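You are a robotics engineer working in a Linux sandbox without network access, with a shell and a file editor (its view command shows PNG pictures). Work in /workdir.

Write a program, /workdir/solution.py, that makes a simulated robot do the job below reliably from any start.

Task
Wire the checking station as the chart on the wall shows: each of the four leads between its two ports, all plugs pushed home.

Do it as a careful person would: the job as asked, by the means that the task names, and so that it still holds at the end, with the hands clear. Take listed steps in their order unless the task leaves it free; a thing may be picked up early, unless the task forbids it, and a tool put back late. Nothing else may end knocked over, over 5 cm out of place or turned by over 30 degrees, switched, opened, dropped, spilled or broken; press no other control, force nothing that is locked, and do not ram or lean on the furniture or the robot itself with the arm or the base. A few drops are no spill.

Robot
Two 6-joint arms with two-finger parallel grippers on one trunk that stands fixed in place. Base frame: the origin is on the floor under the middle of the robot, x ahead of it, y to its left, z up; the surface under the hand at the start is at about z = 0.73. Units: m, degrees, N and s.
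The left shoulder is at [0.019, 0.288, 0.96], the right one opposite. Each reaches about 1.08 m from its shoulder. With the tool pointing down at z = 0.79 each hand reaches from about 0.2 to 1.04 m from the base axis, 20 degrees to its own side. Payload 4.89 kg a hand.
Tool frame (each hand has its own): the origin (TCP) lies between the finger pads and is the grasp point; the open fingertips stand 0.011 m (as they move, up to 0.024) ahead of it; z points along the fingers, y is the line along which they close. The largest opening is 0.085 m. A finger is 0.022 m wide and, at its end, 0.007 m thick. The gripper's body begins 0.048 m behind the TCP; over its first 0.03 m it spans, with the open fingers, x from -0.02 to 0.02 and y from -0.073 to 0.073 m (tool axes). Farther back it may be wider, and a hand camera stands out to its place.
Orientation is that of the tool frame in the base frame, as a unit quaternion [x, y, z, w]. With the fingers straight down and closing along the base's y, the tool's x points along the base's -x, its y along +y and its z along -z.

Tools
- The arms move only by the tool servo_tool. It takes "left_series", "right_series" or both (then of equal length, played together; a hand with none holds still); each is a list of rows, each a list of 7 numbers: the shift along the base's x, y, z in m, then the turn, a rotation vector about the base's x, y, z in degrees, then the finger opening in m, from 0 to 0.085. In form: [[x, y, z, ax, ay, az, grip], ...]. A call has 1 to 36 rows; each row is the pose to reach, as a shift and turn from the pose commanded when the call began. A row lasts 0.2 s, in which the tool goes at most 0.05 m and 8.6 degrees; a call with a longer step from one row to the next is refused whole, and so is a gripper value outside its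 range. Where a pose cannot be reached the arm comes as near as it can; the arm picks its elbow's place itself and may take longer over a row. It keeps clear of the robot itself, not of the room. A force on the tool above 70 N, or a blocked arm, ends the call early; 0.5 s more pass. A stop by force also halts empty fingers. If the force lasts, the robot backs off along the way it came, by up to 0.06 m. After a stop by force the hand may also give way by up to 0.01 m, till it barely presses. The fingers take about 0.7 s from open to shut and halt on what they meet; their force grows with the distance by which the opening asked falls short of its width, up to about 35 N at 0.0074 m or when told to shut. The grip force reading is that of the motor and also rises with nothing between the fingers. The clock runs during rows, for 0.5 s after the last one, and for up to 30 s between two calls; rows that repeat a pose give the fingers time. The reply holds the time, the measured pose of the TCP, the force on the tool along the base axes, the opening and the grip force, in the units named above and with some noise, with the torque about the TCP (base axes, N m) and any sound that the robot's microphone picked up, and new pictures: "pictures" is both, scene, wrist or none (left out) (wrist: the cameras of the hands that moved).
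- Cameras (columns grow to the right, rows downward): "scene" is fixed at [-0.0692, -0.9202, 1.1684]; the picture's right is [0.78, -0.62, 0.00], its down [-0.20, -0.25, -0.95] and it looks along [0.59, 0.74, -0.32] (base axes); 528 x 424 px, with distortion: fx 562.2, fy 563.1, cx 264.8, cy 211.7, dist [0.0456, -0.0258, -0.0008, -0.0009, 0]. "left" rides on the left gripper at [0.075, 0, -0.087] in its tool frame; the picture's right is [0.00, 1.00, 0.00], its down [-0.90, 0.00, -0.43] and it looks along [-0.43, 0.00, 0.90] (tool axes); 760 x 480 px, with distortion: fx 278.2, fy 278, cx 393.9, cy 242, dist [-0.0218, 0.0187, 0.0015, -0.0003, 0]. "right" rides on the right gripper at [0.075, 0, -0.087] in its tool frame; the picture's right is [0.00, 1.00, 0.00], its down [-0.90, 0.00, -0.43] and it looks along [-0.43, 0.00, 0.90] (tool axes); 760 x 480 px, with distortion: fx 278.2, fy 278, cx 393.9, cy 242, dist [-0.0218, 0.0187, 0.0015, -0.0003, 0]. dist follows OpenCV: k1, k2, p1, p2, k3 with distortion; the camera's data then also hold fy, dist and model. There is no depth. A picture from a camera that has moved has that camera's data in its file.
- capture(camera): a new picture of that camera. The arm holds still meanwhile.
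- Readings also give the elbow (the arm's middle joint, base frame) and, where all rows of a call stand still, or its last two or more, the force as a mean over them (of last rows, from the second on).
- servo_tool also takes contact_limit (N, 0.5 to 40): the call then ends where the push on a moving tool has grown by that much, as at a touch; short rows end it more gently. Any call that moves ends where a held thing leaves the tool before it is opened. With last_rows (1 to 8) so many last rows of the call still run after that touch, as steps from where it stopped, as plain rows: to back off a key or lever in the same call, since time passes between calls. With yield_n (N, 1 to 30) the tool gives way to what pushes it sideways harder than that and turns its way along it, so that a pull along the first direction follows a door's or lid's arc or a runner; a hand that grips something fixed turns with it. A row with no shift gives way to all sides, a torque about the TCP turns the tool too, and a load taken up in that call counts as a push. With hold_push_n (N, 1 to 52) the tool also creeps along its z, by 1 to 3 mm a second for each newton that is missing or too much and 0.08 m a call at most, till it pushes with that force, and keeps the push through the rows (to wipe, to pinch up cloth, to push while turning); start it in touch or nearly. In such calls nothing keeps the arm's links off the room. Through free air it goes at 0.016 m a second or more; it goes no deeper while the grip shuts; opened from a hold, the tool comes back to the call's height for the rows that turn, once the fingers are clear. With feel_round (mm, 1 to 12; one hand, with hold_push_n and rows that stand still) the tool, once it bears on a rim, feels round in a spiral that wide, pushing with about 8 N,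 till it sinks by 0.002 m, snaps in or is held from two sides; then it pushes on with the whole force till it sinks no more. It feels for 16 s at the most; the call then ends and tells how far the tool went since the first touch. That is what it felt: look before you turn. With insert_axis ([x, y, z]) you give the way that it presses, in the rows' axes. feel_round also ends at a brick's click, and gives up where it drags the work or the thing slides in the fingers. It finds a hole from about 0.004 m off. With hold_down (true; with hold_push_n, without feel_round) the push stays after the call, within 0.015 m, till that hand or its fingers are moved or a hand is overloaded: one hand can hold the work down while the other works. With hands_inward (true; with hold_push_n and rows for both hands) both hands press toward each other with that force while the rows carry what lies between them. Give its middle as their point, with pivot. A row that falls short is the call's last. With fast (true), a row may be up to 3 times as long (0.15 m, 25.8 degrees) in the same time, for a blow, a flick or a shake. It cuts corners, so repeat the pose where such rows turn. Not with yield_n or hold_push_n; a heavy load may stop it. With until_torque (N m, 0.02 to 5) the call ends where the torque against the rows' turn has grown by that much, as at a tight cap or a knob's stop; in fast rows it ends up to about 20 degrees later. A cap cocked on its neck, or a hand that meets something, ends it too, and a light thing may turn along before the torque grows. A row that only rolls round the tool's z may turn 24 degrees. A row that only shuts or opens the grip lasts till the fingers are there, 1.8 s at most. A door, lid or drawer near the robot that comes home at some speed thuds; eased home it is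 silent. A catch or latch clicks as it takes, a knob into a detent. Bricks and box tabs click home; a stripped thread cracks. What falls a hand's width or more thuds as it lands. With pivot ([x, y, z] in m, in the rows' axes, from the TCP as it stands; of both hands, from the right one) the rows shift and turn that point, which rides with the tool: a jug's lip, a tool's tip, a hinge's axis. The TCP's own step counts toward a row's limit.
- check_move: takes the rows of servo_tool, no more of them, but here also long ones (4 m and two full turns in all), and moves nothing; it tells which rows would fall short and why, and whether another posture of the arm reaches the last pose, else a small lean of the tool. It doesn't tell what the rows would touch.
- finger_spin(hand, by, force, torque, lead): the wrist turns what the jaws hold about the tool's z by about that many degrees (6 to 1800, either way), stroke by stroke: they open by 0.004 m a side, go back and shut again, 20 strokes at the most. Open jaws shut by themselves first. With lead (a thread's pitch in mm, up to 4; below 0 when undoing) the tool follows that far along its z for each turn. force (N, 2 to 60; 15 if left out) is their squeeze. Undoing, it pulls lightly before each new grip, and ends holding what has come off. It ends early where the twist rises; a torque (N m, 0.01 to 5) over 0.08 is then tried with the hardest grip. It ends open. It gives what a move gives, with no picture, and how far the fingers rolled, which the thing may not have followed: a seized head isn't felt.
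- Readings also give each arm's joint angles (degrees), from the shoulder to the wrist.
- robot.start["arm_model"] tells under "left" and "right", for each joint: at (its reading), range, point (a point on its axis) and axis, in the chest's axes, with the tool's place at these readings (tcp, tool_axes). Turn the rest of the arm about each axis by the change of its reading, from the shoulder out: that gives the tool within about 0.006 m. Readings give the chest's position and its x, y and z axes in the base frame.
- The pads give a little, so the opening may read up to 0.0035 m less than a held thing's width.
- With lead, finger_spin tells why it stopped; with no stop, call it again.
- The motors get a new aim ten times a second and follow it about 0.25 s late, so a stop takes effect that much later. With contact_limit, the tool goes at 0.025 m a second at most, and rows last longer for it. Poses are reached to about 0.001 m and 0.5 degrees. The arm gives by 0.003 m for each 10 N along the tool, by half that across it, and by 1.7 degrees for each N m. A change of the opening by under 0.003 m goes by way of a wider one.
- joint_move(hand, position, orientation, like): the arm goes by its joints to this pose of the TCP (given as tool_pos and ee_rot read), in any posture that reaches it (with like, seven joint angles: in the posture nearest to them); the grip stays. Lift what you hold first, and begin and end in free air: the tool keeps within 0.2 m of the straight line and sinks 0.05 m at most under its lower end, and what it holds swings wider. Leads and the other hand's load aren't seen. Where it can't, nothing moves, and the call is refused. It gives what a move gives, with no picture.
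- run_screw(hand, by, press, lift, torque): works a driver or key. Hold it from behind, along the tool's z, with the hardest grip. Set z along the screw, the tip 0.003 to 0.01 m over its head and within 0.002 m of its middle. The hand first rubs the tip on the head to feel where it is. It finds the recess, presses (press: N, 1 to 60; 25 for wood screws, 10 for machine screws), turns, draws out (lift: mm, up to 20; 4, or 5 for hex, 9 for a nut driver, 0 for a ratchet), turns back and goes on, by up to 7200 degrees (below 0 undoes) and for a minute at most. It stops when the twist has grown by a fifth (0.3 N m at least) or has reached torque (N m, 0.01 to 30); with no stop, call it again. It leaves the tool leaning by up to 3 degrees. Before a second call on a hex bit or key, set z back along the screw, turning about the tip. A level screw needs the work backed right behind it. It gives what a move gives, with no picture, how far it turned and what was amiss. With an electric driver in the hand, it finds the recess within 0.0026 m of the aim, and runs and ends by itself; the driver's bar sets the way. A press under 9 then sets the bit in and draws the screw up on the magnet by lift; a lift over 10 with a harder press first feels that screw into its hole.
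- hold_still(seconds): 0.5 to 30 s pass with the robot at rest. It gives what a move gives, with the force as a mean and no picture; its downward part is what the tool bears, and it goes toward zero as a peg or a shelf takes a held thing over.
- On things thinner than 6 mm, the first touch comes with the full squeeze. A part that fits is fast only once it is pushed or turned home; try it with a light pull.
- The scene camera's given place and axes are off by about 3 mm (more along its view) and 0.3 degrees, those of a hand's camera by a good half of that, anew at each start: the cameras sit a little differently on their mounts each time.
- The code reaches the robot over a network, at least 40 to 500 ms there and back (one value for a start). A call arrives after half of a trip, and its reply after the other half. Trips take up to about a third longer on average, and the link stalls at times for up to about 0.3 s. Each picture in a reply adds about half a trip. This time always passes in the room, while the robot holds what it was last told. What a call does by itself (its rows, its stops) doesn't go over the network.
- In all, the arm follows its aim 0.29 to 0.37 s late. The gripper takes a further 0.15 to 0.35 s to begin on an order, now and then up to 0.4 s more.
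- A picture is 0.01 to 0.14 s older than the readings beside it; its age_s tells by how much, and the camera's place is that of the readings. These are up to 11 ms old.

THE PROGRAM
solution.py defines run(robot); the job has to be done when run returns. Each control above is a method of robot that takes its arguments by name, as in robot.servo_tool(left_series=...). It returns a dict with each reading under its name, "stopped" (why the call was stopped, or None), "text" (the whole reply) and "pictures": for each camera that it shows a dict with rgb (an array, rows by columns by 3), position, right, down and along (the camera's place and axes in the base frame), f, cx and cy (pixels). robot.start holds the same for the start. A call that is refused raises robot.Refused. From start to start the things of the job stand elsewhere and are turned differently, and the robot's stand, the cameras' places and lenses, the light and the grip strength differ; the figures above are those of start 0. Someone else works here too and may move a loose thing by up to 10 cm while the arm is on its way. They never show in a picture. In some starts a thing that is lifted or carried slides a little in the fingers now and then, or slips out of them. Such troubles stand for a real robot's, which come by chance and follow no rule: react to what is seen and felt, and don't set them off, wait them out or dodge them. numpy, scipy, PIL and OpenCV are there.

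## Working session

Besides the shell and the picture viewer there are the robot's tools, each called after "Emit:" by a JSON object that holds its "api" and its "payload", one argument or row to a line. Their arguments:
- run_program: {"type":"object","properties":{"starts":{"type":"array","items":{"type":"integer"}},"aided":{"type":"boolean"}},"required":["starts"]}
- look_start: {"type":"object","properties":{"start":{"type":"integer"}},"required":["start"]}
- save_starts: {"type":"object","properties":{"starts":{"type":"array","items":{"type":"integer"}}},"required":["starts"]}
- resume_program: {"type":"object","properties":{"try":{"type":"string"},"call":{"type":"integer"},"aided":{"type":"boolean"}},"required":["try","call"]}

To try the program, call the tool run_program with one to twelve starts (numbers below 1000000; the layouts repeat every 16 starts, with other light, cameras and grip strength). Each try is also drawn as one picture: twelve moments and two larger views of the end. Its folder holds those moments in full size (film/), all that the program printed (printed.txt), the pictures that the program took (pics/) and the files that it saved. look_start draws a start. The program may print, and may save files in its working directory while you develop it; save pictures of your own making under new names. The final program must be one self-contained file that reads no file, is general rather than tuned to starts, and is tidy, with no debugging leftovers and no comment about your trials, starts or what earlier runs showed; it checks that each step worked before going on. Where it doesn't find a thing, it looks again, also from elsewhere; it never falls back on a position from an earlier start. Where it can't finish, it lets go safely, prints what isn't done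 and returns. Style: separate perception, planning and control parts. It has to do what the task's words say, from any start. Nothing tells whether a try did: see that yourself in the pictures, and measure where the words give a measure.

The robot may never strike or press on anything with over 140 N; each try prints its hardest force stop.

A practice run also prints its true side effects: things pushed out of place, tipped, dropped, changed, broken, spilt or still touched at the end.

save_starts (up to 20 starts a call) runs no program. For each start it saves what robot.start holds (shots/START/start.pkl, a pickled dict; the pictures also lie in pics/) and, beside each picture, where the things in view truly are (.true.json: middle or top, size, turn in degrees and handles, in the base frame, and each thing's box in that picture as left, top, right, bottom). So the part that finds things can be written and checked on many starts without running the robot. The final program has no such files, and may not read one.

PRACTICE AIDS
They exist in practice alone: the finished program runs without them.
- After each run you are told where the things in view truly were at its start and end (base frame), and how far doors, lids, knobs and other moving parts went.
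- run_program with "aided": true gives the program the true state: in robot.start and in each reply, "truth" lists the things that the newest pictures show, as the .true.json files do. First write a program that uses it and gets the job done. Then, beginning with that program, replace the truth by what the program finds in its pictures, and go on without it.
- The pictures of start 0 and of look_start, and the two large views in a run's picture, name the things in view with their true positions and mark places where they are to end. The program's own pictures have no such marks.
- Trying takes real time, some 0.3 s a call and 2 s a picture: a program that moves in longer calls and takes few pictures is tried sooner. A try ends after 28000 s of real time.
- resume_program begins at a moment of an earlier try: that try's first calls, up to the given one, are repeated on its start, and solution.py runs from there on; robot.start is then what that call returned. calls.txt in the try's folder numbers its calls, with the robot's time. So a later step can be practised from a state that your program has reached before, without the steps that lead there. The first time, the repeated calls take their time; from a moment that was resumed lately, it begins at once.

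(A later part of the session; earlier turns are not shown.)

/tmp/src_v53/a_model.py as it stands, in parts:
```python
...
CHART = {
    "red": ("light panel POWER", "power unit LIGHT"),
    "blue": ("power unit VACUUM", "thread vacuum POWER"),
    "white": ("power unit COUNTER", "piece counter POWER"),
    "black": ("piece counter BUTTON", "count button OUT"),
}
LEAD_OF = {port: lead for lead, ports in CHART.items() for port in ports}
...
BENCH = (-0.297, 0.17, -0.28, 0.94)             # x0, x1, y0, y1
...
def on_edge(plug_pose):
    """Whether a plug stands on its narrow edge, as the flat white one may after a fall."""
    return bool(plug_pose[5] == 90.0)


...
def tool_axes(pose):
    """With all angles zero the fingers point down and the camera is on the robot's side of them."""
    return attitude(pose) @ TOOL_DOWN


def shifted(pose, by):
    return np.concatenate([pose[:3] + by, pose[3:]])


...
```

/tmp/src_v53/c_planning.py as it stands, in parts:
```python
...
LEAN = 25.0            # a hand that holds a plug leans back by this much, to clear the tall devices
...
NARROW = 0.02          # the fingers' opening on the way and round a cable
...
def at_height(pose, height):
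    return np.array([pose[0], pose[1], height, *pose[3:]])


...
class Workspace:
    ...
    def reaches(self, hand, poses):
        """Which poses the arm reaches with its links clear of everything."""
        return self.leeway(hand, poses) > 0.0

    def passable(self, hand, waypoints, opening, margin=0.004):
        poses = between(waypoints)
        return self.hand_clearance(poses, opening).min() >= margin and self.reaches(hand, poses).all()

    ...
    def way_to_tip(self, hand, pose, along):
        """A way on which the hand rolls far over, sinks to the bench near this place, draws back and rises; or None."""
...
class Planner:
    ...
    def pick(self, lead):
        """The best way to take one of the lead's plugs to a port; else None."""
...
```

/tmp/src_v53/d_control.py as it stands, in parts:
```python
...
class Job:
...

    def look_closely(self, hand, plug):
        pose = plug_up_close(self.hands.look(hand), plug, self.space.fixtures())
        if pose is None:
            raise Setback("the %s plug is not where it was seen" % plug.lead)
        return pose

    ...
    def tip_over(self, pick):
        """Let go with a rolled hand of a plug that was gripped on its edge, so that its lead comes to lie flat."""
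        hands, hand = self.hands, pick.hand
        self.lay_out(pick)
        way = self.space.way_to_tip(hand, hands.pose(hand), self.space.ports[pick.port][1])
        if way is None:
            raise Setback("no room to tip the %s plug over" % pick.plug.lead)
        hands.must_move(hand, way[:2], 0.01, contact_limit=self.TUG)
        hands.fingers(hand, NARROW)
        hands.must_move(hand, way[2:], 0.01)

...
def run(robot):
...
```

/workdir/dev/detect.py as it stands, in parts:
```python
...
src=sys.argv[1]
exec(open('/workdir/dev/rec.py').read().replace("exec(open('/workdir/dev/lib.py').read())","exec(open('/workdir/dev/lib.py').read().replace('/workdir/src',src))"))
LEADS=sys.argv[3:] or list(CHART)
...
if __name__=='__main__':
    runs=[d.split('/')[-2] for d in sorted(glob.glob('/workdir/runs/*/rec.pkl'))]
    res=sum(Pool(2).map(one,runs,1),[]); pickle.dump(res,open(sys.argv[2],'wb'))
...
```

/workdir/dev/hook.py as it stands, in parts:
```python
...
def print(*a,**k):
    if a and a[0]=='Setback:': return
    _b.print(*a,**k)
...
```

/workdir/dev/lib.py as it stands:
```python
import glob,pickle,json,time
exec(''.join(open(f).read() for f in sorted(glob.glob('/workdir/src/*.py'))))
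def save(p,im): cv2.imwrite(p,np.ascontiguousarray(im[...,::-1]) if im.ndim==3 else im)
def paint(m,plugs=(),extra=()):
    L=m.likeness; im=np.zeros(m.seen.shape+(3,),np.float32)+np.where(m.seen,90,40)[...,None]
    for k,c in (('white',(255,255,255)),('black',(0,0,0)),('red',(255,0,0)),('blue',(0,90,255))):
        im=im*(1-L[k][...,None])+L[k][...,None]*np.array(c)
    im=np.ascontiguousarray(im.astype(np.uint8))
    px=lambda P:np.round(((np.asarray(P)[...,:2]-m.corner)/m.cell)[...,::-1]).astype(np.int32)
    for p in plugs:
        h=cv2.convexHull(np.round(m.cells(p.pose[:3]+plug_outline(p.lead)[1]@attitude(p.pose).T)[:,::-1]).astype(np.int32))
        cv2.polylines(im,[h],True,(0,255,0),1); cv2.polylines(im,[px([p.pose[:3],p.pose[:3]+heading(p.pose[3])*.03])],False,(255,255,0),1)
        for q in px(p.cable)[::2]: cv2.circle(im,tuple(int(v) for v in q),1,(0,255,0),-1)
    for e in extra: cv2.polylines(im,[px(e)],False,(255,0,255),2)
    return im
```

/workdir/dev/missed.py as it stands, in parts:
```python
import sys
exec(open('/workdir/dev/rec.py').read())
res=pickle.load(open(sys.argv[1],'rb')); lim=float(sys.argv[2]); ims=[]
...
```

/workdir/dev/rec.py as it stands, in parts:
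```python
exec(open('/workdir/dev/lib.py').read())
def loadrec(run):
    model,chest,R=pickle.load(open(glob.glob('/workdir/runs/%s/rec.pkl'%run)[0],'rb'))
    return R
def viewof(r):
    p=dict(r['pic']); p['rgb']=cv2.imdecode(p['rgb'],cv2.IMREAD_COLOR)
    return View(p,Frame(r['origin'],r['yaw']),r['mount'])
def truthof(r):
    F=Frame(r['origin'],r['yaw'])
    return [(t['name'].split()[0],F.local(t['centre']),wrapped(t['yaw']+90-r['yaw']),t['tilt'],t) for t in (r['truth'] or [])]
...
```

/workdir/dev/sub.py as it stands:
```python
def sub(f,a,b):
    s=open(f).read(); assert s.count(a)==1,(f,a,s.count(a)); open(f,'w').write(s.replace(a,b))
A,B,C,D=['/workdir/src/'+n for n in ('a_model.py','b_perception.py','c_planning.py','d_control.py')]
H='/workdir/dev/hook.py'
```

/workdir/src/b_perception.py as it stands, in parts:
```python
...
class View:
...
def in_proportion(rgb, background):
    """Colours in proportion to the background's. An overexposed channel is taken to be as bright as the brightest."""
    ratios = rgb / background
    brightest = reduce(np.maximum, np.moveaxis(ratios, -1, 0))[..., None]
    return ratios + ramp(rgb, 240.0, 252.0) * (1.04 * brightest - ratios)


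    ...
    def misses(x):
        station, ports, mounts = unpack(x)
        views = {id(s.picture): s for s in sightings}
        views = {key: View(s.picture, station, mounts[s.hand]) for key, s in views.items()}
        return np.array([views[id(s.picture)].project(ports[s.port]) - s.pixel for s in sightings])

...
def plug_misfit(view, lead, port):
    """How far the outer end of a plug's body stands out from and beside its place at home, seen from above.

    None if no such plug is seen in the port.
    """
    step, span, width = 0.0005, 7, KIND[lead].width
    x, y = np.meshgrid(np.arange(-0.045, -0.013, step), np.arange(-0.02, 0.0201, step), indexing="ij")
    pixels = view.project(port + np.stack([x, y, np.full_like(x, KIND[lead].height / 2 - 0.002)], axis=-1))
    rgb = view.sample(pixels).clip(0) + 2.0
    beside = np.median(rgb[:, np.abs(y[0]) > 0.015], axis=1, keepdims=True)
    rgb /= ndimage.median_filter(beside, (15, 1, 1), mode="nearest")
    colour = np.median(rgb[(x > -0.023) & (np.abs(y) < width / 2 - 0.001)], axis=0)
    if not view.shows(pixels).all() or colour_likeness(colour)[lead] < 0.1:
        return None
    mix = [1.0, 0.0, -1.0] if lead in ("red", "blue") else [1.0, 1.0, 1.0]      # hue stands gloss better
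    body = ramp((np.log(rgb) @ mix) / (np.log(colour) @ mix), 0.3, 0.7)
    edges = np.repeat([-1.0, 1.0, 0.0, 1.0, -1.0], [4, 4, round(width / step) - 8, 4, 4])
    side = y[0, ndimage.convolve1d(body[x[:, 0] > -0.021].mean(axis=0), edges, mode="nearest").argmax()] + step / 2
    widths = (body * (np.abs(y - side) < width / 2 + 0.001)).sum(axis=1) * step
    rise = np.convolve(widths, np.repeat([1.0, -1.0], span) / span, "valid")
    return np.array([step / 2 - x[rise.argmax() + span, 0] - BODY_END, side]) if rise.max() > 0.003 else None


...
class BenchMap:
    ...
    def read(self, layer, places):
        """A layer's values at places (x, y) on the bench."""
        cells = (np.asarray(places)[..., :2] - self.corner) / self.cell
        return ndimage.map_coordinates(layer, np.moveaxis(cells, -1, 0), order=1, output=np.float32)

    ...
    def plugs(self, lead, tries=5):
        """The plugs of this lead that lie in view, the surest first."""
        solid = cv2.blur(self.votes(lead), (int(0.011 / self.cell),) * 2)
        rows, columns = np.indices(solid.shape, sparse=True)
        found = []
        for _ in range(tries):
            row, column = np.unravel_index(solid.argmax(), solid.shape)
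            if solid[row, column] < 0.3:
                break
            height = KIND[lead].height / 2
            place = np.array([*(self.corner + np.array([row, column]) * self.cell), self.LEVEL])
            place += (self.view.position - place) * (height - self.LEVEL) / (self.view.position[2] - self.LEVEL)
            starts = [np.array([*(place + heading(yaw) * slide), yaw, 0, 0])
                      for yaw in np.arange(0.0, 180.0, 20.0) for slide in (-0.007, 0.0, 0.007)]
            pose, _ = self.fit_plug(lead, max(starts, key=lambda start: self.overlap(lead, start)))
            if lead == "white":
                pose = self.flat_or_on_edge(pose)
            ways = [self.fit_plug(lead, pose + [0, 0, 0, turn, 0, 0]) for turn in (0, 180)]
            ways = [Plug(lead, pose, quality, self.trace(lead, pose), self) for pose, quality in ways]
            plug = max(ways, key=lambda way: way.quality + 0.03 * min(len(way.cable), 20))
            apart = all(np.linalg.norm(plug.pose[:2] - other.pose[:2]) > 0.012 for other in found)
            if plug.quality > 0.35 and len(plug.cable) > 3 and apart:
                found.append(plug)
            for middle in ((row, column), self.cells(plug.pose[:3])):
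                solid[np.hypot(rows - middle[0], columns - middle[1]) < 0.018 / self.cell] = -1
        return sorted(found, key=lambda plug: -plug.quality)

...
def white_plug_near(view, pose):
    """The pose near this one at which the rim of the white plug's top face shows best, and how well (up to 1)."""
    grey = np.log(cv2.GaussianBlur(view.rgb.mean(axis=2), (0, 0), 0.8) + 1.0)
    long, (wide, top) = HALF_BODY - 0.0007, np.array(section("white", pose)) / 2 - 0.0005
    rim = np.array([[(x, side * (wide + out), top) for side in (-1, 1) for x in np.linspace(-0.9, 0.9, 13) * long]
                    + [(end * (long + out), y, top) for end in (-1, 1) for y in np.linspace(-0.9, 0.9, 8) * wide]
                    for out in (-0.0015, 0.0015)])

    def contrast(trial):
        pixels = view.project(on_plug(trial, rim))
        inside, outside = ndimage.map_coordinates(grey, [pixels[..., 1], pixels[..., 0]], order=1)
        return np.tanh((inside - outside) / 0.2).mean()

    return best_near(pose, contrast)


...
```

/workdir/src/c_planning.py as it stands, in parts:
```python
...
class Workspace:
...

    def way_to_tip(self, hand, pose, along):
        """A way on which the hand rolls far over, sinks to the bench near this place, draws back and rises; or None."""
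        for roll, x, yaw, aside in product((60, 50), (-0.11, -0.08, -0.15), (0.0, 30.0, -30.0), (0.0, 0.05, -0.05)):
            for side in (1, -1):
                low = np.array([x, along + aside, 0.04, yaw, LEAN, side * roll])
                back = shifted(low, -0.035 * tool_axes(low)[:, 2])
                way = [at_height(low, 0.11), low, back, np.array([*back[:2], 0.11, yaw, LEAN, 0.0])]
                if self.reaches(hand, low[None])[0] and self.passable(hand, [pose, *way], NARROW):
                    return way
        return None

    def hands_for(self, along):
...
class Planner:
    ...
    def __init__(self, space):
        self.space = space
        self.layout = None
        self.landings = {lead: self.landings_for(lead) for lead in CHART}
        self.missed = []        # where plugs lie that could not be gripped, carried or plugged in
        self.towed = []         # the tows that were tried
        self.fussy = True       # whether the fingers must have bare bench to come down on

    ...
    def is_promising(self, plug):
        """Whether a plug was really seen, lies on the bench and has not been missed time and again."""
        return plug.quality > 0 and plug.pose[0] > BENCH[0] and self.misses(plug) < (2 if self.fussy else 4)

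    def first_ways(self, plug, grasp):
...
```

View /tmp/a.png

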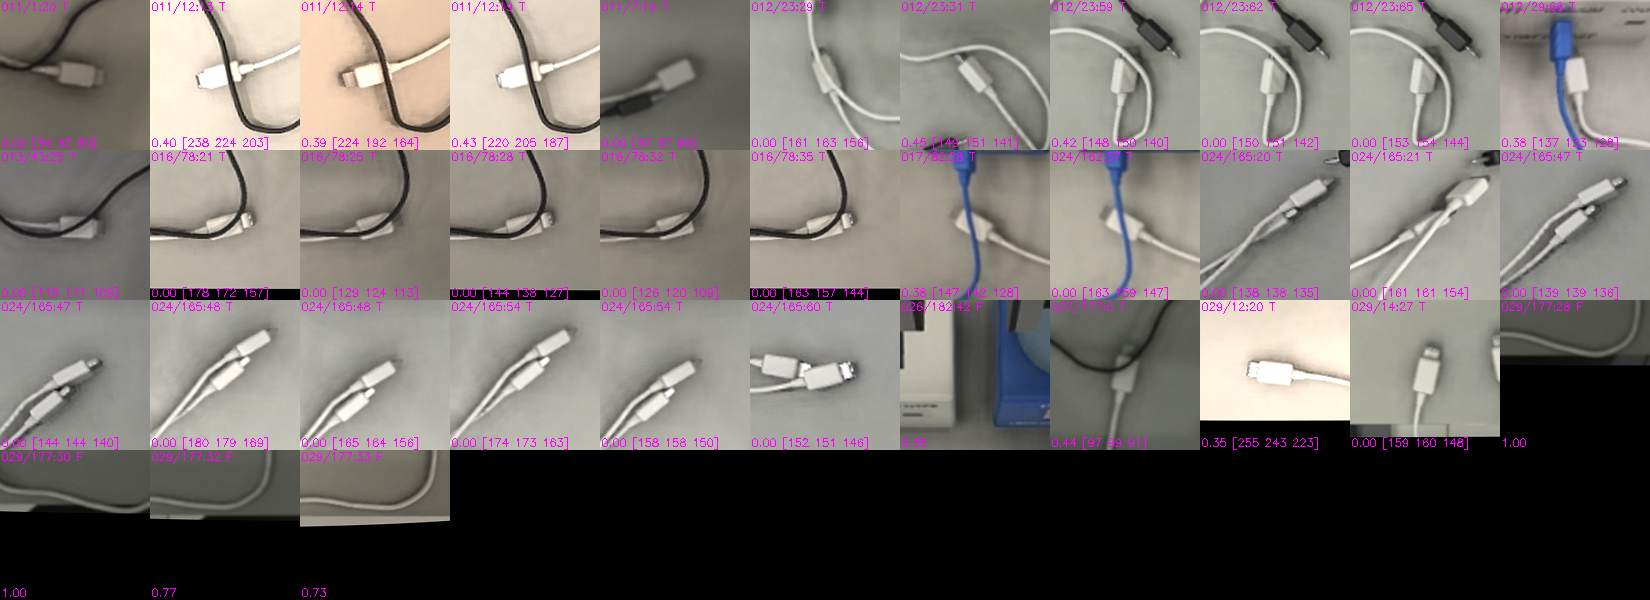

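```bash
cd /workdir; export OMP_NUM_THREADS=1; cat > /tmp/e.py <<'E'
exec(open('/workdir/dev/sub.py').read())
sub(B,'''    grey = np.log(cv2.GaussianBlur(view.rgb.mean(axis=2), (0, 0), 0.8) + 1.0)
''','''    rgb = in_proportion(view.rgb + 1.0, np.median(view.rgb[::8, ::8], axis=(0, 1)) + 1.0)
    grey = np.log(cv2.GaussianBlur(rgb.mean(axis=2), (0, 0), 0.8))
''')
sub(B,'''    rgb /= ndimage.median_filter(beside, (15, 1, 1), mode="nearest")
''','''    rgb = in_proportion(rgb, ndimage.median_filter(beside, (15, 1, 1), mode="nearest"))
''')
sub(B,'''            if plug.quality > 0.35 and len(plug.cable) > 3 and apart:
''','''            if plug.quality > 0.35 and len(plug.cable) > 3 and apart and self.read(self.seen, plug.pose[None])[0]:
''')
sub(C,'''    def way_to_tip(self, hand, pose, along):
        """A way on which the hand rolls far over, sinks to the bench near this place, draws back and rises; or None."""
        for roll, x, yaw, aside in product((60, 50), (-0.11, -0.08, -0.15), (0.0, 30.0, -30.0), (0.0, 0.05, -0.05)):
            for side in (1, -1):
                low = np.array([x, along + aside, 0.04, yaw, LEAN, side * roll])
                back = shifted(low, -0.035 * tool_axes(low)[:, 2])
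                way = [at_height(low, 0.11), low, back, np.array([*back[:2], 0.11, yaw, LEAN, 0.0])]
                if self.reaches(hand, low[None])[0] and self.passable(hand, [pose, *way], NARROW):
                    return way
        return None
''','''    def way_to_tip(self, hand, pose, along, side):
        """A way to roll the hand far over, if possible to this side, and down to the bench, then back up; else None."""
        for roll, x, yaw, aside in product(side * np.array([60, 50, -60, -50]), (-0.11, -0.08, -0.15),
                                           (0, 30, -30, 60, -60), (0.0, 0.06, -0.06)):
            low = np.array([x, along + aside, 0.04, yaw, LEAN, roll])
            back = shifted(low, -0.035 * tool_axes(low)[:, 2])
            way = [at_height(low, 0.11), low, back, np.array([*back[:2], 0.11, yaw, LEAN, 0.0])]
            if self.reaches(hand, low[None])[0] and self.passable(hand, [pose, *way], NARROW):
                return way
        return None
''')
sub(D,'''        way = self.space.way_to_tip(hand, hands.pose(hand), self.space.ports[pick.port][1])
''','''        self.planner.tipped += 1
        way = self.space.way_to_tip(hand, hands.pose(hand), self.space.ports[pick.port][1], (-1) ** self.planner.tipped)
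''')
sub(C,'''        self.fussy = True       # whether''','''        self.tipped = 0         # how often a plug was taken to be tipped over
        self.fussy = True       # whether''')
sub(C,'''        return plug.quality > 0 and plug.pose[0] > BENCH[0] and self.misses(plug) < (2 if self.fussy else 4)
''','''        misses = max(self.misses(plug), self.tipped // 2 if on_edge(plug.pose) else 0)
        return plug.quality > 0 and plug.pose[0] > BENCH[0] and misses < (2 if self.fussy else 4)
''')
E
python3 /tmp/e.py
cat > /tmp/q.py <<'E'
import sys
from multiprocessing import Pool
src=sys.argv[1]
exec(open('/workdir/dev/rec.py').read().replace("exec(open('/workdir/dev/lib.py').read())","exec(open('/workdir/dev/lib.py').read().replace('/workdir/src',src))"))
def one(run):
    out=[]; R=loadrec(run)
    for i,r in enumerate(R):
        if r['who']=='look_closely' and r['step'] and r['step'][1]=='white' and r['step'][2].shape==(6,):
            pose,q=white_plug_near(viewof(r),r['step'][2]); T=[p for n,p,*_ in truthof(r) if n=='white']
            out.append(('close',run,i,q,min([np.linalg.norm(p[:2]-pose[:2]) for p in T]) if T else np.nan))
        if r['who']=='inspect' and int(run[:3])>=15:
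            eye=viewof(r).position; port=min(r['ports'],key=lambda k:abs(r['ports'][k][1]-eye[1])); m=plug_misfit(viewof(r),LEAD_OF[port],r['ports'][port])
            out.append((LEAD_OF[port],run,i,*(m if m is not None else (np.nan,np.nan))))
    return out
runs=[d.split('/')[-2] for d in sorted(glob.glob('/workdir/runs/*/rec.pkl')) if '027' not in d]
res=sum(Pool(2).map(one,runs,1),[])
X=np.array([r[3:] for r in res if r[0]=='close']); print('close',len(X),np.round(np.percentile(X[:,0],[0,1,2,5,10,50]),2),np.round(np.nanpercentile(X[:,1],[50,90,98])*1e3,1),[(r[1],r[2],round(r[3],2)) for r in res if r[0]=='close' and r[3]<.75])
for l in CHART:
    X=np.array([r[3:] for r in res if r[0]==l])*1e3; print(l,len(X),np.isnan(X[:,0]).sum(),np.round(np.nanpercentile(X[:,0],[0,2,50,98,100]),1),np.round(np.nanpercentile(X[:,1],[0,2,50,98,100]),1))
E
python3 /tmp/q.py /tmp/src_v53; python3 /tmp/q.py /workdir/src
```

```text
close 317 [0.15 0.21 0.25 0.67 0.79 0.9 ] [1.  2.  7.5] [('012_start23', 33, np.float64(0.69)), ('012_start23', 36, np.float64(0.72)), ('012_start23', 61, np.float64(0.71)), ('012_start23', 64, np.float64(0.73)), ('012_start23', 106, np.float64(0.15)), ('012_start23', 110, np.float64(0.19)), ('012_start23', 116, np.float64(0.21)), ('012_start23', 119, np.float64(0.2)), ('012_start23', 125, np.float64(0.26)), ('012_start23', 129, np.float64(0.27)), ('012_start23', 139, np.float64(0.31)), ('012_start23', 142, np.float64(0.25)), ('012_start23', 145, np.float64(0.27)), ('012_start23', 148, np.float64(0.25)), ('012_start23', 151, np.float64(0.25)), ('012_start29', 55, np.float64(0.73)), ('024_start165', 30, np.float64(0.22)), ('024_start165', 36, np.float64(0.29)), ('024_start165', 45, np.float64(0.68)), ('024_start165', 51, np.float64(0.45)), ('024_start165', 61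, np.float64(0.58)), ('026_start177', 42, np.float64(0.62))]
red 124 0 [-0.8 -0.8  0.2  1.   1.2] [-1.2 -1.2  0.3  1.   1.3]
blue 132 0 [-0.8 -0.3  0.2  1.2  5.2] [-1.7 -1.2 -0.2  1.4  2.3]
white 119 0 [-1.3 -0.8 -0.3  0.7  1.2] [-1.7 -1.2  0.3  2.3  3.3]
black 132 0 [-0.3 -0.3  0.2  1.2  1.7] [-1.7 -1.7  0.3  1.8  1.8]
close 317 [0.15 0.21 0.25 0.67 0.79 0.9 ] [1.  2.1 7.5] [('012_start23', 33, np.float64(0.69)), ('012_start23', 36, np.float64(0.72)), ('012_start23', 61, np.float64(0.71)), ('012_start23', 64, np.float64(0.73)), ('012_start23', 106, np.float64(0.15)), ('012_start23', 110, np.float64(0.19)), ('012_start23', 116, np.float64(0.21)), ('012_start23', 119, np.float64(0.2)), ('012_start23', 125, np.float64(0.26)), ('012_start23', 129, np.float64(0.27)), ('012_start23', 139, np.float64(0.31)), ('012_start23', 142, np.float64(0.25)), ('012_start23', 145, np.float64(0.27)), ('012_start23', 148, np.float64(0.25)), ('012_start23', 151, np.float64(0.25)), ('012_start29', 55, np.float64(0.74)), ('024_start165', 30, np.float64(0.22)), ('024_start165', 36, np.float64(0.29)), ('024_start165', 45, np.float64(0.68)), ('024_start165', 51, np.float64(0.45)), ('024_start165', 61, np.float64(0.58)), ('026_start177', 42, np.float64(0.62))]
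red 124 0 [-0.8 -0.8  0.2  1.   1.2] [-1.2 -1.2  0.3  1.   1.3]
blue 132 0 [-0.8 -0.3  0.2  1.2  5.2] [-1.7 -1.2 -0.2  1.4  2.3]
white 119 0 [-1.3 -0.8 -0.3  0.7  1.2] [-1.7 -1.2  0.3  2.3  3.3]
black 132 0 [-0.3 -0.3  0.2  1.2  1.7] [-1.7 -1.7  0.3  1.8  1.8]
```

```bash
cd /workdir; for r in 026_start177 027_start177; do n=$(grep -n 'did not go into' runs/$r/log.txt | head -1 | cut -d: -f1); sed -n "$((n-46)),$((n))p" runs/$r/log.txt | sed "s/the commanded pose.*is now t//; s/stopped in row//; s/(right hand)//; s/the force on the tool changed by as much as was asked; the commanded pose now/FORCE/" | cut -c1-200 | grep -v ' look '; echo; done
```

```text
   #116 t359 r [-0.0303, 0.3445, 0.2936] [-0.1, -7.1, 0.0] F[0.2, -0.7, 0.3] w0.0199   
   #118 t365 r [-0.1248, -0.2301, 0.3515] [-0.1, -0.1, 0.2] F[-0.6, -0.3, -0.1] w0.0199   
survey (7.1s) red(-0.044,0.351,275 q0.83 n84) red(-0.076,0.701,94 q0.78 n84) blue(-0.119,0.455,267 q0.80 n84) blue(-0.103,0.807,86 q0.80 n84) black(-0.125,-0.165,281 q0.71 n82) white(-0.188,0.165,40 q
next_step (0.1s) PICK right black(-0.125,-0.165,281 q0.71 n82) -> count button OUT open 0.025 cost 0  over []
   #119 t370 r [-0.1274, -0.1526, 0.0766] [-79.0, 25.2, -0.1] F[-0.5, -0.6, 0.5] w0.0247   
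      truth black ahead 15.7 side -1.8 above -69.6 yaw 3 tilt 89 [0.73, 0.744]
look_closely (0.1s) black(-0.125,-0.165,284 q0.71 n82)
   #121 check None
   #122 t371 r [-0.1276, -0.1544, 0.0432] [-76.4, 24.8, 0.1] F[0.1, -0.2, 0.5] w0.0247   
   #123 t373 r [-0.1276, -0.1546, 0.0278] [-76.5, 24.9, 0.2] F[-0.3, -0.1, -0.7] w0.0247 {'contact_limit': 4}  
   #124 t375 r [-0.1275, -0.1546, 0.0278] [-76.4, 24.8, -0.3] F[-0.0, -0.1, 0.0] w0.0128   
   #125 t379 r [-0.1289, -0.1542, 0.0875] [-77.0, 25.0, 0.3] F[0.2, -0.2, -0.6] w0.0128 {'contact_limit': 6.0}  
take (0.1s) 0.0278
   #126 t387 r [-0.0486, 0.0005, 0.0886] [0.1, 25.1, -0.0] F[-0.4, 0.1, -0.6] w0.0133 {'contact_limit': 6.0}  
   #127 t389 r [-0.0476, -0.0002, 0.0631] [0.1, 25.1, -0.0] F[-0.6, 0.6, -0.5] w0.0130 {'contact_limit': 6.0}  
   #128 t390 r [-0.0486, 0.0, 0.0635] [0.1, 25.1, -0.2] F[0.5, -0.5, 0.5] w0.0130   
      truth black ahead 14.7 side -0.5 above -22.5 yaw -0 tilt 87 [0.763, 0.779]
   #130 t393 r [-0.0397, -0.0002, 0.0641] [0.0, 24.8, -0.0] F[-0.3, -1.0, 2.0] w0.0130 {'contact_limit': 17}  9 : FORCE l 
   #131 t397 r [-0.0306, 0.0, 0.0674] [-0.1, 22.3, -0.3] F[-7.1, -0.5, 2.7] w0.0130 {'hold_push_n': 16, 'feel_round': 5}  4 : it sank and bears again, or is held from two sides;  ['the right tool went
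   #132 t398 r [-0.0303, 0.0001, 0.0676] [-0.3, 21.9, -0.3] F[-1.9, 0.1, -1.4] w0.0130 {'contact_limit': 17}  5 : FORCE l 
offer (0.0s) lean 25 BINDS
   #133 t400 r [-0.0484, -0.0003, 0.0672] [-0.1, 22.0, -0.3] F[-0.2, 0.1, -0.1] w0.0130   
   #134 t401 r [-0.0454, 0.0003, 0.0638] [-0.1, 18.2, -0.2] F[0.2, -0.6, -0.1] w0.0130 {'contact_limit': 6.0}  
   #135 t402 r [-0.0468, 0.0, 0.063] [-0.2, 18.1, 0.2] F[-0.2, -0.9, -0.3] w0.0130   
   #136 t404 r [-0.0455, -0.0001, 0.063] [0.4, 17.6, 0.2] F[-0.2, -0.5, -0.1] w0.0130   
   #137 t405 r [-0.0463, 0.0, 0.0641] [-0.1, 18.2, -0.2] F[0.5, -0.0, 0.2] w0.0130   
      truth black ahead 12.4 side -0.4 above -24.1 yaw 0 tilt 80 [0.759, 0.781]
   #139 t407 r [-0.0373, 0.0005, 0.0638] [-0.2, 17.5, -0.2] F[-3.0, -1.0, 0.3] w0.0130 {'contact_limit': 17}  10 : FORCE  
   #140 t421 r [-0.0296, -0.0013, 0.0707] [-0.4, 16.6, 1.9] F[-7.9, 0.1, 0.2] w0.0130 {'hold_push_n': 16, 'feel_round': 5}  4 : it sank and bears again, or is held from two sides;  ['the right tool we
   #141 t423 r [-0.0294, -0.0012, 0.0709] [-0.5, 16.2, 1.9] F[-3.4, -0.3, -0.8] w0.0130 {'contact_limit': 17}  5 : FORCE l 
offer (0.1s) lean 18 BINDS
   #142 t425 r [-0.0478, -0.001, 0.0707] [-0.5, 16.3, 2.0] F[0.7, -0.5, -0.9] w0.0130   
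   #143 t426 r [-0.0437, -0.0004, 0.0638] [0.0, 12.2, -0.2] F[0.5, -0.5, -0.2] w0.0130 {'contact_limit': 6.0}  
   #144 t427 r [-0.0444, 0.0007, 0.0628] [-0.0, 11.6, 0.3] F[0.3, 0.2, -0.4] w0.0130   
   #145 t428 r [-0.0437, -0.0004, 0.0632] [0.0, 12.2, -0.2] F[0.1, -0.1, 1.0] w0.0130   
      truth black ahead 9.8 side -0.0 above -25.2 yaw -0 tilt 74 [0.755, 0.781]
   #147 t431 r [-0.0342, 0.0, 0.0626] [-0.1, 11.7, -0.1] F[-2.7, 0.6, 0.8] w0.0130 {'contact_limit': 17}  10 : FORCE  
   #148 t448 r [-0.0342, -0.0028, 0.0676] [0.2, 11.9, 0.1] F[-7.9, 0.2, -0.1] w0.0130 {'hold_push_n': 16, 'feel_round': 5}  ['the right tool went since the first touch: [-0.0001, -0.0026, 0.0048]']
   #149 t450 r [-0.0341, -0.0029, 0.0678] [-0.1, 11.5, 0.1] F[-3.3, -0.6, -0.1] w0.0130 {'contact_limit': 17}  5 : FORCE l 
offer (0.1s) lean 12 MISSES
   #150 t452 r [-0.0463, -0.0038, 0.0675] [0.0, 12.3, -0.1] F[-0.0, -0.4, -0.1] w0.0130   
SETBACK in insert the black plug did not go into its port

survey (1.9s) black(-0.061,-0.069,311 q0.70 n84)
next_step (0.0s) PICK right black(-0.061,-0.069,311 q0.70 n84) -> count button OUT open 0.025 cost 0  over []
   #92 t1395 l [-0.1227, 1.0899, 0.3509] [-0.2, 0.1, -0.2] F[0.5, 0.6, -0.3] w0.0203   
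   #93 t1398 r [-0.0697, -0.0609, 0.0767] [-48.8, 24.8, 0.1] F[0.7, -0.0, 0.0] w0.0247   
      truth black ahead 13.6 side -0.3 above -68.7 yaw -0 tilt 81 [0.728, 0.749]
look_closely (0.1s) black(-0.062,-0.069,312 q0.70 n84)
   #95 check None
   #96 t1400 r [-0.0697, -0.0599, 0.043] [-47.6, 25.2, -0.2] F[-0.2, -0.1, -0.9] w0.0247   
   #97 t1402 r [-0.0704, -0.0606, 0.0287] [-47.7, 24.9, -0.0] F[-0.5, -0.1, -1.0] w0.0247 {'contact_limit': 4}  
   #98 t1404 r [-0.0705, -0.0606, 0.0289] [-47.7, 25.0, 0.5] F[0.2, -0.0, 0.5] w0.0132   
   #99 t1407 r [-0.0709, -0.0604, 0.0866] [-47.7, 24.8, -0.1] F[-0.5, 0.5, -0.3] w0.0132 {'contact_limit': 6.0}  
take (0.1s) 0.0289
   #100 t1410 r [-0.0477, 0.0, 0.089] [0.2, 25.4, 0.1] F[-0.6, -0.3, 1.5] w0.0128 {'contact_limit': 6.0}  
   #101 t1412 r [-0.0489, -0.0001, 0.0638] [0.1, 24.8, -0.0] F[0.1, 0.5, 0.7] w0.0128 {'contact_limit': 6.0}  
   #102 t1414 r [-0.0489, 0.0001, 0.0649] [0.1, 24.8, -0.0] F[-0.3, -0.2, -0.6] w0.0128   
   #103 t1415 r [-0.0476, 0.0005, 0.0639] [-0.3, 25.0, 0.0] F[-0.4, -0.1, 0.3] w0.0128   
   #104 t1416 r [-0.0484, -0.0011, 0.0649] [0.1, 24.8, -0.0] F[-0.3, -0.2, -0.6] w0.0128   
      truth black ahead 13.5 side -0.4 above -20.9 yaw -0 tilt 81 [0.764, 0.785]
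   #106 t1419 r [-0.0384, -0.0003, 0.0656] [0.2, 24.8, 0.1] F[-0.4, -0.1, 0.5] w0.0128 {'contact_limit': 17}  10 : FORCE  
   #107 t1422 r [-0.0316, -0.0001, 0.0674] [0.1, 23.3, -0.0] F[-7.1, 0.7, 2.5] w0.0128 {'hold_push_n': 16, 'feel_round': 5}  4 : it sank and bears again, or is held from two sides;  ['the right tool w
   #108 t1424 r [-0.0313, -0.0001, 0.0678] [0.3, 22.7, 0.0] F[-1.6, 0.6, -1.1] w0.0128 {'contact_limit': 17}  5 : FORCE l 
offer (0.1s) lean 25 BINDS
   #109 t1426 r [-0.0476, 0.0001, 0.0674] [0.1, 22.8, -0.0] F[-0.0, -0.5, 0.4] w0.0128   
   #110 t1427 r [-0.0462, 0.0002, 0.0638] [0.1, 18.3, -0.0] F[-0.0, -0.3, -0.4] w0.0128 {'contact_limit': 6.0}  
   #111 t1428 r [-0.0459, -0.0009, 0.0649] [0.3, 17.8, -0.1] F[-0.2, -0.6, -0.6] w0.0128   
   #112 t1429 r [-0.046, 0.0003, 0.0647] [-0.4, 17.8, -0.1] F[0.4, 0.1, -0.3] w0.0128   
      truth black ahead 11.1 side 0.4 above -22.7 yaw 0 tilt 74 [0.759, 0.786]
   #114 t1432 r [-0.0358, 0.0002, 0.0647] [-0.4, 17.2, 0.1] F[-3.4, 0.2, 0.5] w0.0128 {'contact_limit': 17}  10 : FORCE  
   #115 t1449 r [-0.0266, -0.0001, 0.0751] [-0.5, 9.6, 0.5] F[-9.2, -0.1, 0.6] w0.0128 {'hold_push_n': 16, 'feel_round': 5}  4 : it sank and bears again, or is held from two sides;  ['the right tool w
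   #116 t1450 r [-0.0263, -0.0001, 0.0753] [-0.7, 9.1, 0.5] F[-2.2, 0.0, 0.1] w0.0128 {'contact_limit': 17}  5 : FORCE l 
offer (0.1s) lean 18 BINDS
   #117 t1452 r [-0.0477, -0.0002, 0.075] [-0.7, 9.5, 0.6] F[0.2, 0.1, 0.0] w0.0128   
   #118 t1454 r [-0.0444, 0.0007, 0.0643] [-0.1, 11.9, -0.1] F[0.5, -0.4, 0.7] w0.0128 {'contact_limit': 6.0}  
   #119 t1455 r [-0.0431, -0.0003, 0.0643] [0.4, 11.9, -0.0] F[0.8, -0.9, 0.6] w0.0128   
   #120 t1456 r [-0.0442, -0.0004, 0.0642] [-0.2, 12.0, -0.1] F[-0.5, -0.8, 0.2] w0.0128   
   #121 t1457 r [-0.0431, -0.0002, 0.0643] [-0.1, 12.0, -0.1] F[-0.2, -0.3, -0.3] w0.0128   
      truth black ahead 9.2 side -0.2 above -23.3 yaw 0 tilt 69 [0.755, 0.787]
   #123 t1460 r [-0.0325, 0.0007, 0.0648] [-0.3, 11.4, 0.1] F[-3.0, -0.3, -0.5] w0.0128 {'contact_limit': 17}  11 : FORCE  
   #124 t1477 r [-0.0324, -0.0016, 0.0701] [0.3, 11.5, 0.5] F[-7.9, 0.1, -0.2] w0.0128 {'hold_push_n': 16, 'feel_round': 5}  ['the right tool went since the first touch: [-0.0001, -0.0021, 0.0054]']
   #125 t1479 r [-0.0322, -0.0017, 0.0698] [0.0, 11.1, -0.1] F[-2.8, -0.7, -0.1] w0.0128 {'contact_limit': 17}  5 : FORCE l 
offer (0.1s) lean 12 MISSES
   #126 t1481 r [-0.0475, -0.0024, 0.0701] [0.0, 12.1, 0.1] F[1.1, 0.6, -0.1] w0.0128   
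SETBACK in insert the black plug did not go into its port
```

```bash
cd /workdir; grep -c 'feel_round' runs/0{17,18,19,20,21,22,23,24,25,26,29}_*/log.txt 2>/dev/null | grep -v ':0' | tr '\n' ' '; echo; for r in $(grep -l 'feel_round' runs/0{17,18,19,20,21,22,23,24}_*/log.txt 2>/dev/null); do echo $r; grep -B3 -A7 'feel_round' $r | sed "s/the commanded pose.*is now t//; s/stopped in row//; s/(right hand)//; s/the force on the tool changed by as much as was asked; the commanded pose now/FORCE/; s/{'contact_limit': /{/" | cut -c1-150 | grep -v ' look ' | head -24; done | head -120
```

```text
runs/017_start82/log.txt:1 runs/018_start105/log.txt:1 runs/018_start106/log.txt:1 runs/018_start97/log.txt:1 runs/021_start129/log.txt:1 runs/021_start131/log.txt:2 runs/024_start160/log.txt:9 runs/024_start162/log.txt:1 runs/024_start164/log.txt:6 runs/024_start165/log.txt:29 runs/024_start169/log.txt:1 runs/024_start171/log.txt:35 runs/024_start173/log.txt:4 runs/025_start176/log.txt:4 runs/025_start179/log.txt:8 runs/025_start183/log.txt:10 runs/025_start187/log.txt:11 runs/025_start188/log.txt:6 runs/025_start190/log.txt:7 runs/026_start160/log.txt:3 runs/026_start165/log.txt:1 runs/026_start171/log.txt:3 runs/026_start177/log.txt:6 runs/026_start180/log.txt:3 runs/026_start186/log.txt:3 runs/026_start191/log.txt:3 
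runs/017_start82/log.txt
      truth black ahead 14.3 side 0.0 above -21.8 yaw -0 tilt 94 [0.763, 0.78]
   #184 t576 r [-0.0276, 0.1019, 0.0623] [0.3, 24.7, 0.4] F[4.0, 0.4, -1.6] w0.0127 {17}  15 : FORCE  
   #185 t584 r [-0.0248, 0.1017, 0.0641] [2.0, 22.2, -1.3] F[-8.2, 1.1, -0.5] w0.0127 {'hold_push_n': 16, 'feel_round': 5}  4 : it sank and bears agai
   #186 t586 r [-0.0249, 0.1017, 0.064] [2.0, 22.2, -1.3] F[-0.2, 0.1, 0.2] w0.0248   
   #187 t587 r [-0.0251, 0.1017, 0.0628] [-0.1, 24.8, -0.2] F[0.2, -0.2, 0.3] w0.0248 {6.0}  
   #188 t588 r [-0.0251, 0.1013, 0.0635] [-0.1, 25.0, 0.1] F[-0.3, 0.4, -0.5] w0.0248   
   #189 t590 r [-0.0256, 0.1029, 0.0638] [0.3, 25.0, 0.1] F[-0.4, 0.1, -0.9] w0.0248   
   #190 t591 r [-0.0262, 0.102, 0.063] [-0.2, 25.4, 0.0] F[0.8, 0.1, 1.1] w0.0248   
   #191 t593 r [-0.0262, 0.1021, 0.063] [-0.0, 25.4, 0.0] F[-0.0, 0.5, 0.1] w0.0135   
   #192 t594 r [-0.0256, 0.1021, 0.0632] [-0.0, 24.6, 0.0] F[0.1, 0.1, 0.1] w0.0135 {17}  5 : FORCE l 
runs/018_start105/log.txt
      truth black ahead 14.6 side -0.1 above -19.9 yaw -0 tilt 90 [0.765, 0.778]
   #87 t253 r [-0.0373, 0.1016, 0.062] [0.4, 25.1, 0.3] F[-0.5, 0.9, 1.7] w0.0130 {17}  11 : FORCE  
   #88 t257 r [-0.0245, 0.102, 0.064] [-0.5, 21.7, 0.2] F[-6.5, 1.2, 2.4] w0.0130 {'hold_push_n': 16, 'feel_round': 5}  4 : it sank and bears again, o
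   #89 t259 r [-0.0245, 0.102, 0.064] [-0.5, 21.7, 0.2] F[0.0, 0.1, -0.1] w0.0250   
   #90 t260 r [-0.0248, 0.1021, 0.0629] [0.1, 24.7, -0.2] F[-0.0, 0.3, 0.0] w0.0250 {6.0}  
   #91 t261 r [-0.025, 0.102, 0.0628] [0.0, 25.4, 0.0] F[-0.1, 0.5, 0.5] w0.0250   
   #92 t262 r [-0.0258, 0.1025, 0.0638] [0.1, 25.0, 0.2] F[0.0, -0.6, -0.3] w0.0250   
   #93 t264 r [-0.0256, 0.1017, 0.0636] [-0.5, 24.7, -0.2] F[0.3, -0.6, 0.3] w0.0250   
   #94 t265 r [-0.0257, 0.1018, 0.0635] [0.1, 24.7, -0.2] F[-0.2, 0.2, 0.1] w0.0132   
   #95 t267 r [-0.0253, 0.1018, 0.0636] [0.1, 24.6, -0.1] F[-0.1, 0.3, -0.1] w0.0129 {17}  5 : FORCE l 
runs/018_start106/log.txt
      truth black ahead 14.1 side -0.1 above -24.2 yaw -0 tilt 92 [0.764, 0.778]
   #227 t692 r [-0.0366, 0.0004, 0.0652] [0.1, 25.0, -0.1] F[-0.2, 0.2, 4.0] w0.0128 {17}  10 : FORCE  
   #228 t697 r [-0.0223, 0.0004, 0.0689] [-0.3, 17.8, -0.5] F[-7.4, -0.4, 2.9] w0.0128 {'hold_push_n': 16, 'feel_round': 5}  4 : it sank and bears aga
   #229 t699 r [-0.0224, 0.0004, 0.0689] [-0.2, 17.8, -0.4] F[-0.3, 0.1, -0.2] w0.0246   
   #230 t701 r [-0.0263, 0.0001, 0.0635] [-0.2, 25.1, 0.0] F[-0.5, -0.8, 0.5] w0.0246 {6.0}  
   #231 t702 r [-0.0248, -0.0008, 0.0638] [0.4, 25.0, 0.0] F[-0.2, 0.2, -0.9] w0.0246   
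   #232 t704 r [-0.0254, 0.0002, 0.0637] [-0.2, 25.1, 0.0] F[-0.4, 0.6, -0.7] w0.0246   
   #233 t706 r [-0.0254, 0.0003, 0.0637] [-0.2, 25.1, 0.0] F[-0.0, 0.0, -0.1] w0.0128   
   #234 t708 r [-0.0249, 0.0003, 0.0638] [-0.3, 24.8, -0.2] F[-0.7, -0.0, 2.1] w0.0128 {17}  5 : FORCE l 
press_home (0.0s) went 0.0005
runs/018_start97/log.txt
      truth blue  ahead 10.5 side -0.5 above -19.0 yaw 90 tilt 82 [0.765, 0.784]
   #190 t610 r [-0.0276, 0.4346, 0.0648] [0.1, 25.0, -0.1] F[2.7, 0.3, -0.7] w0.0131 {17}  13 : FORCE  
   #191 t624 r [-0.0232, 0.4335, 0.0668] [3.2, 17.2, -0.6] F[-9.1, -0.7, 1.4] w0.0131 {'hold_push_n': 16, 'feel_round': 5}  4 : it sank and bears agai
   #192 t626 r [-0.0229, 0.4335, 0.0668] [3.2, 16.9, -0.4] F[-1.5, -0.0, -1.0] w0.0131 {17}  5 : FORCE l 
   #193 t628 r [-0.0438, 0.4342, 0.0636] [0.0, 25.4, -0.1] F[0.6, 0.0, -1.2] w0.0132   
SETBACK in insert the blue plug did not go into power unit VACUUM
   #194 t632 r [-0.1089, 0.4347, 0.0643] [0.0, 25.3, -0.1] F[-0.2, -0.2, 0.8] w0.0132 {6.0}  
   #195 t634 r [-0.1095, 0.4347, 0.0288] [0.0, 25.3, -0.1] F[-0.5, 0.4, -1.5] w0.0132 {4}  
   #196 t636 r [-0.1095, 0.4347, 0.0288] [0.0, 25.3, -0.1] F[-0.2, 0.0, -0.1] w0.0232   
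   #197 t640 r [-0.1102, 0.4346, 0.0892] [0.0, 25.3, -0.1] F[-0.0, -0.1, 0.2] w0.0232 {15}  
runs/021_start129/log.txt
   #209 t667 r [-0.0482, -0.0001, 0.0626] [-0.4, 25.1, -0.3] F[0.3, -0.1, -0.4] w0.0128   
   #210 t668 r [-0.0493, -0.0001, 0.0625] [0.1, 25.0, 0.2] F[0.0, 0.5, 0.2] w0.0128   
   #211 t672 r [-0.0293, 0.0003, 0.0625] [0.1, 25.0, 0.2] F[2.9, 0.4, 2.4] w0.0128 {17}  15 : FORCE  
   #212 t680 r [-0.0248, 0.0012, 0.0654] [-1.0, 20.3, 0.0] F[-8.2, 0.4, 2.1] w0.0128 {'hold_push_n': 16, 'feel_round': 5}  4 : it sank and bears again
   #213 t682 r [-0.0248, 0.0012, 0.0655] [-1.0, 20.4, 0.2] F[-0.2, 0.1, 0.0] w0.0247   
   #214 t683 r [-0.0257, 0.0003, 0.0635] [0.1, 24.8, -0.2] F[0.2, 0.6, -0.2] w0.0247 {6.0}  
   #215 t685 r [-0.0257, 0.0002, 0.0634] [0.1, 24.8, -0.2] F[0.0, 0.2, 0.1] w0.0132   
   #216 t687 r [-0.0255, 0.0003, 0.0636] [-0.1, 24.4, 0.0] F[-0.5, 0.9, 0.5] w0.0132 {17}  4 : FORCE l 
press_home (0.0s) went 0.0002
   #217 t689 r [-0.0254, 0.0001, 0.0625] [-0.2, 24.8, 0.2] F[-0.1, 0.3, 0.2] w0.0247   
   #218 t690 r [-0.0237, 0.0001, 0.0891] [-0.2, 25.0, 0.2] F[1.0, 0.7, -0.1] w0.0247   
runs/021_start131/log.txt
   #122 t355 r [-0.044, 0.1586, 0.0629] [0.4, 25.1, -0.1] F[1.2, -0.5, -0.5] w0.0173 {6.0}  
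   #123 t356 r [-0.0431, 0.1582, 0.0629] [-0.2, 25.0, -0.1] F[0.5, 0.3, -0.6] w0.0173   
   #124 t359 r [-0.0357, 0.1566, 0.0625] [0.0, 24.6, 0.2] F[-2.0, 1.2, -0.6] w0.0173 {17}  9 : FORCE l 
   #125 t365 r [-0.0263, 0.1577, 0.0658] [-0.3, 23.2, 0.6] F[-7.6, 0.2, 0.5] w0.0167 {'hold_push_n': 16, 'feel_round': 5}  4 : it sank and bears again
   #126 t366 r [-0.0263, 0.1577, 0.0658] [-0.3, 23.2, 0.6] F[-0.1, -0.2, 0.2] w0.0288   
   #127 t367 r [-0.0247, 0.1583, 0.0641] [-0.2, 24.8, 0.2] F[0.4, -0.7, 0.0] w0.0288 {6.0}  
   #128 t369 r [-0.0254, 0.1576, 0.0642] [0.2, 25.1, -0.2] F[-0.1, -0.6, 0.4] w0.0288   
   #129 t371 r [-0.0254, 0.1578, 0.0642] [0.2, 25.1, -0.2] F[-0.0, 0.2, -0.1] w0.0172   
   #130 t372 r [-0.0253, 0.1579, 0.0643] [0.1, 25.0, -0.1] F[-1.5, 0.0, -1.0] w0.0172 {17}  5 : FORCE l 
press_home (0.0s) went 0.0001
   #131 t374 r [-0.025, 0.1589, 0.0642] [0.0, 25.3, -0.4] F[-0.4, 0.0, -0.2] w0.0290   
--
   #194 t585 r [-0.0486, 0.1014, 0.0648] [0.1, 25.1, 0.1] F[-0.3, -0.3, -1.1] w0.0126   
   #195 t586 r [-0.0483, 0.1024, 0.0636] [0.1, 25.1, 0.1] F[-0.5, -0.6, -0.8] w0.0126   
   #196 t589 r [-0.0291, 0.1023, 0.063] [-0.5, 24.2, -0.1] F[3.0, -2.8, -0.4] w0.0126 {17}  14 : FORCE  
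   #197 t598 r [-0.0251, 0.1007, 0.0659] [1.7, 20.6, 0.5] F[-8.0, -1.7, -0.8] w0.0126 {'hold_push_n': 16, 'feel_round': 5}  4 : it sank and bears agai
   #198 t600 r [-0.0251, 0.1006, 0.0659] [1.7, 20.6, 0.5] F[-0.3, 0.3, 0.1] w0.0249   
   #199 t601 r [-0.0255, 0.1023, 0.0633] [0.1, 24.8, -0.0] F[0.9, -0.0, 0.3] w0.0249 {6.0}  
   #200 t603 r [-0.0256, 0.1022, 0.0633] [0.1, 24.8, -0.1] F[0.0, -0.4, 0.0] w0.0134   
   #201 t604 r [-0.0254, 0.1022, 0.0635] [0.1, 24.5, -0.1] F[-1.5, -1.4, 2.5] w0.0134 {17}  5 : FORCE l 
press_home (0.0s) went 0.0002
   #202 t606 r [-0.0257, 0.1021, 0.0625] [0.1, 25.1, 0.1] F[-0.1, 0.0, 0.4] w0.0249   
   #203 t607 r [-0.0257, 0.1027, 0.0874] [0.1, 25.2, 0.1] F[-0.7, 0.2, -0.2] w0.0249   
runs/024_start160/log.txt
      truth black ahead 11.2 side 0.6 above -22.9 yaw 0 tilt 84 [0.764, 0.782]
   #230 t706 r [-0.0356, 0.1019, 0.067] [0.1, 24.8, 0.3] F[-2.1, -0.8, 3.0] w0.0131 {17}  12 : FORCE  
   #231 t710 r [-0.028, 0.1019, 0.0694] [0.1, 21.3, 0.1] F[-7.1, -0.3, 3.0] w0.0131 {'hold_push_n': 16, 'feel_round': 5}  4 : it sank and bears again,
   #232 t712 r [-0.0276, 0.1021, 0.0697] [-0.0, 20.7, -0.1] F[-1.5, 0.9, -1.3] w0.0131 {17}  5 : FORCE l 
   #233 t714 r [-0.0476, 0.1011, 0.0664] [0.1, 25.5, -0.1] F[-0.5, -0.2, 0.2] w0.0131   
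SETBACK in insert the black plug did not go into piece counter BUTTON
   #234 t717 r [-0.1098, 0.1018, 0.0648] [0.1, 25.5, -0.1] F[-0.0, -0.6, 0.6] w0.0131 {6.0}  
   #235 t720 r [-0.1098, 0.1021, 0.0306] [0.1, 25.5, -0.1] F[-0.4, 0.5, 1.6] w0.0131 {4}  
   #236 t721 r [-0.1098, 0.1021, 0.0306] [0.1, 25.5, -0.1] F[0.2, -0.1, 0.1] w0.0226   
   #237 t725 r [-0.1104, 0.1022, 0.0887] [0.1, 25.5, -0.1] F[0.2, 0.0, 0.1] w0.0226 {15}  
--
      truth black ahead 12.6 side 0.3 above -21.5 yaw 0 tilt 83 [0.765, 0.784]
   #299 t926 r [-0.0295, -0.0001, 0.0661] [-0.2, 25.5, 0.1] F[-0.2, 0.8, 2.1] w0.0128 {17}  14 : FORCE  
   #300 t938 r [-0.0265, -0.0001, 0.0695] [-1.3, 19.6, 1.6] F[-8.8, 0.1, 0.7] w0.0128 {'hold_push_n': 16, 'feel_round': 5}  4 : it sank and bears agai
   #301 t940 r [-0.0265, -0.0001, 0.0695] [-1.3, 19.4, 1.6] F[-2.4, 0.0, 1.2] w0.0128 {17}  4 : FORCE l 
   #302 t942 r [-0.0484, -0.0, 0.065] [0.0, 24.8, -0.0] F[0.3, -0.2, -0.7] w0.0128   
SETBACK in insert the black plug did not go into count button OUT
   #303 t946 r [-0.1085, 0.0005, 0.0656] [0.0, 24.8, -0.0] F[-0.0, -0.6, 0.2] w0.0128 {6.0}  
   #304 t948 r [-0.1099, 0.0007, 0.0297] [0.1, 24.8, -0.0] F[0.6, 0.1, 0.1] w0.0128 {4}  
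   #305 t950 r [-0.1099, 0.0007, 0.0296] [0.1, 24.8, -0.0] F[-0.0, 0.1, 0.1] w0.0228   
   #306 t954 r [-0.1094, -0.0, 0.0881] [0.1, 24.8, -0.0] F[-0.2, 0.3, 0.1] w0.0228 {15}  
--
      truth black ahead 9.6 side -0.2 above -20.2 yaw -0 tilt 81 [0.763, 0.784]
   #347 t1058 r [-0.0344, 0.0002, 0.0619] [0.4, 24.6, 0.1] F[-2.9, 0.7, 0.4] w0.0126 {17}  12 : FORCE  
runs/024_start162/log.txt
      truth white ahead 14.0 side -0.5 above -23.0 yaw -1 tilt 87 [0.763, 0.777]
   #199 t557 r [-0.0362, 0.1577, 0.0635] [-0.3, 24.0, -0.2] F[-3.2, -1.0, 0.6] w0.0169 {17}  9 : FORCE l 
   #200 t562 r [-0.0272, 0.1582, 0.0671] [-0.4, 22.7, 0.2] F[-7.6, 0.0, 0.2] w0.0169 {'hold_push_n': 16, 'feel_round': 5}  4 : it sank and bears again
   #201 t564 r [-0.0272, 0.1582, 0.0671] [-0.4, 22.7, 0.1] F[0.1, -0.1, 0.1] w0.0292   
   #202 t565 r [-0.0254, 0.1576, 0.0649] [0.0, 24.7, 0.1] F[-0.0, 0.1, 0.0] w0.0292 {6.0}  
   #203 t566 r [-0.0256, 0.1589, 0.0637] [0.1, 25.3, -0.2] F[-0.3, -0.0, 0.6] w0.0288   
   #204 t568 r [-0.0255, 0.1575, 0.0638] [0.0, 24.7, 0.1] F[0.2, -0.8, 0.6] w0.0294   
   #205 t569 r [-0.0257, 0.1581, 0.0649] [-0.4, 25.3, -0.1] F[-0.6, -0.0, 0.2] w0.0294   
   #206 t571 r [-0.0259, 0.1582, 0.0648] [-0.4, 25.2, -0.1] F[-0.7, -1.1, 0.3] w0.0168   
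   #207 t572 r [-0.0256, 0.158, 0.0649] [-0.2, 25.0, -0.0] F[-1.5, -1.1, 0.0] w0.0168 {17}  5 : FORCE l 
runs/024_start164/log.txt
      truth black ahead 21.3 side 0.6 above -21.4 yaw -0 tilt 96 [0.765, 0.783]
   #53 t163 r [-0.0458, 0.1021, 0.0646] [0.4, 24.4, -0.4] F[-3.4, 0.4, -0.2] w0.0129 {17}  6 : FORCE l 
   #54 t170 r [-0.0307, 0.1026, 0.0652] [0.1, 20.2, -1.5] F[-8.5, 0.5, 0.3] w0.0129 {'hold_push_n': 16, 'feel_round': 5}  4 : it sank and bears again,
```

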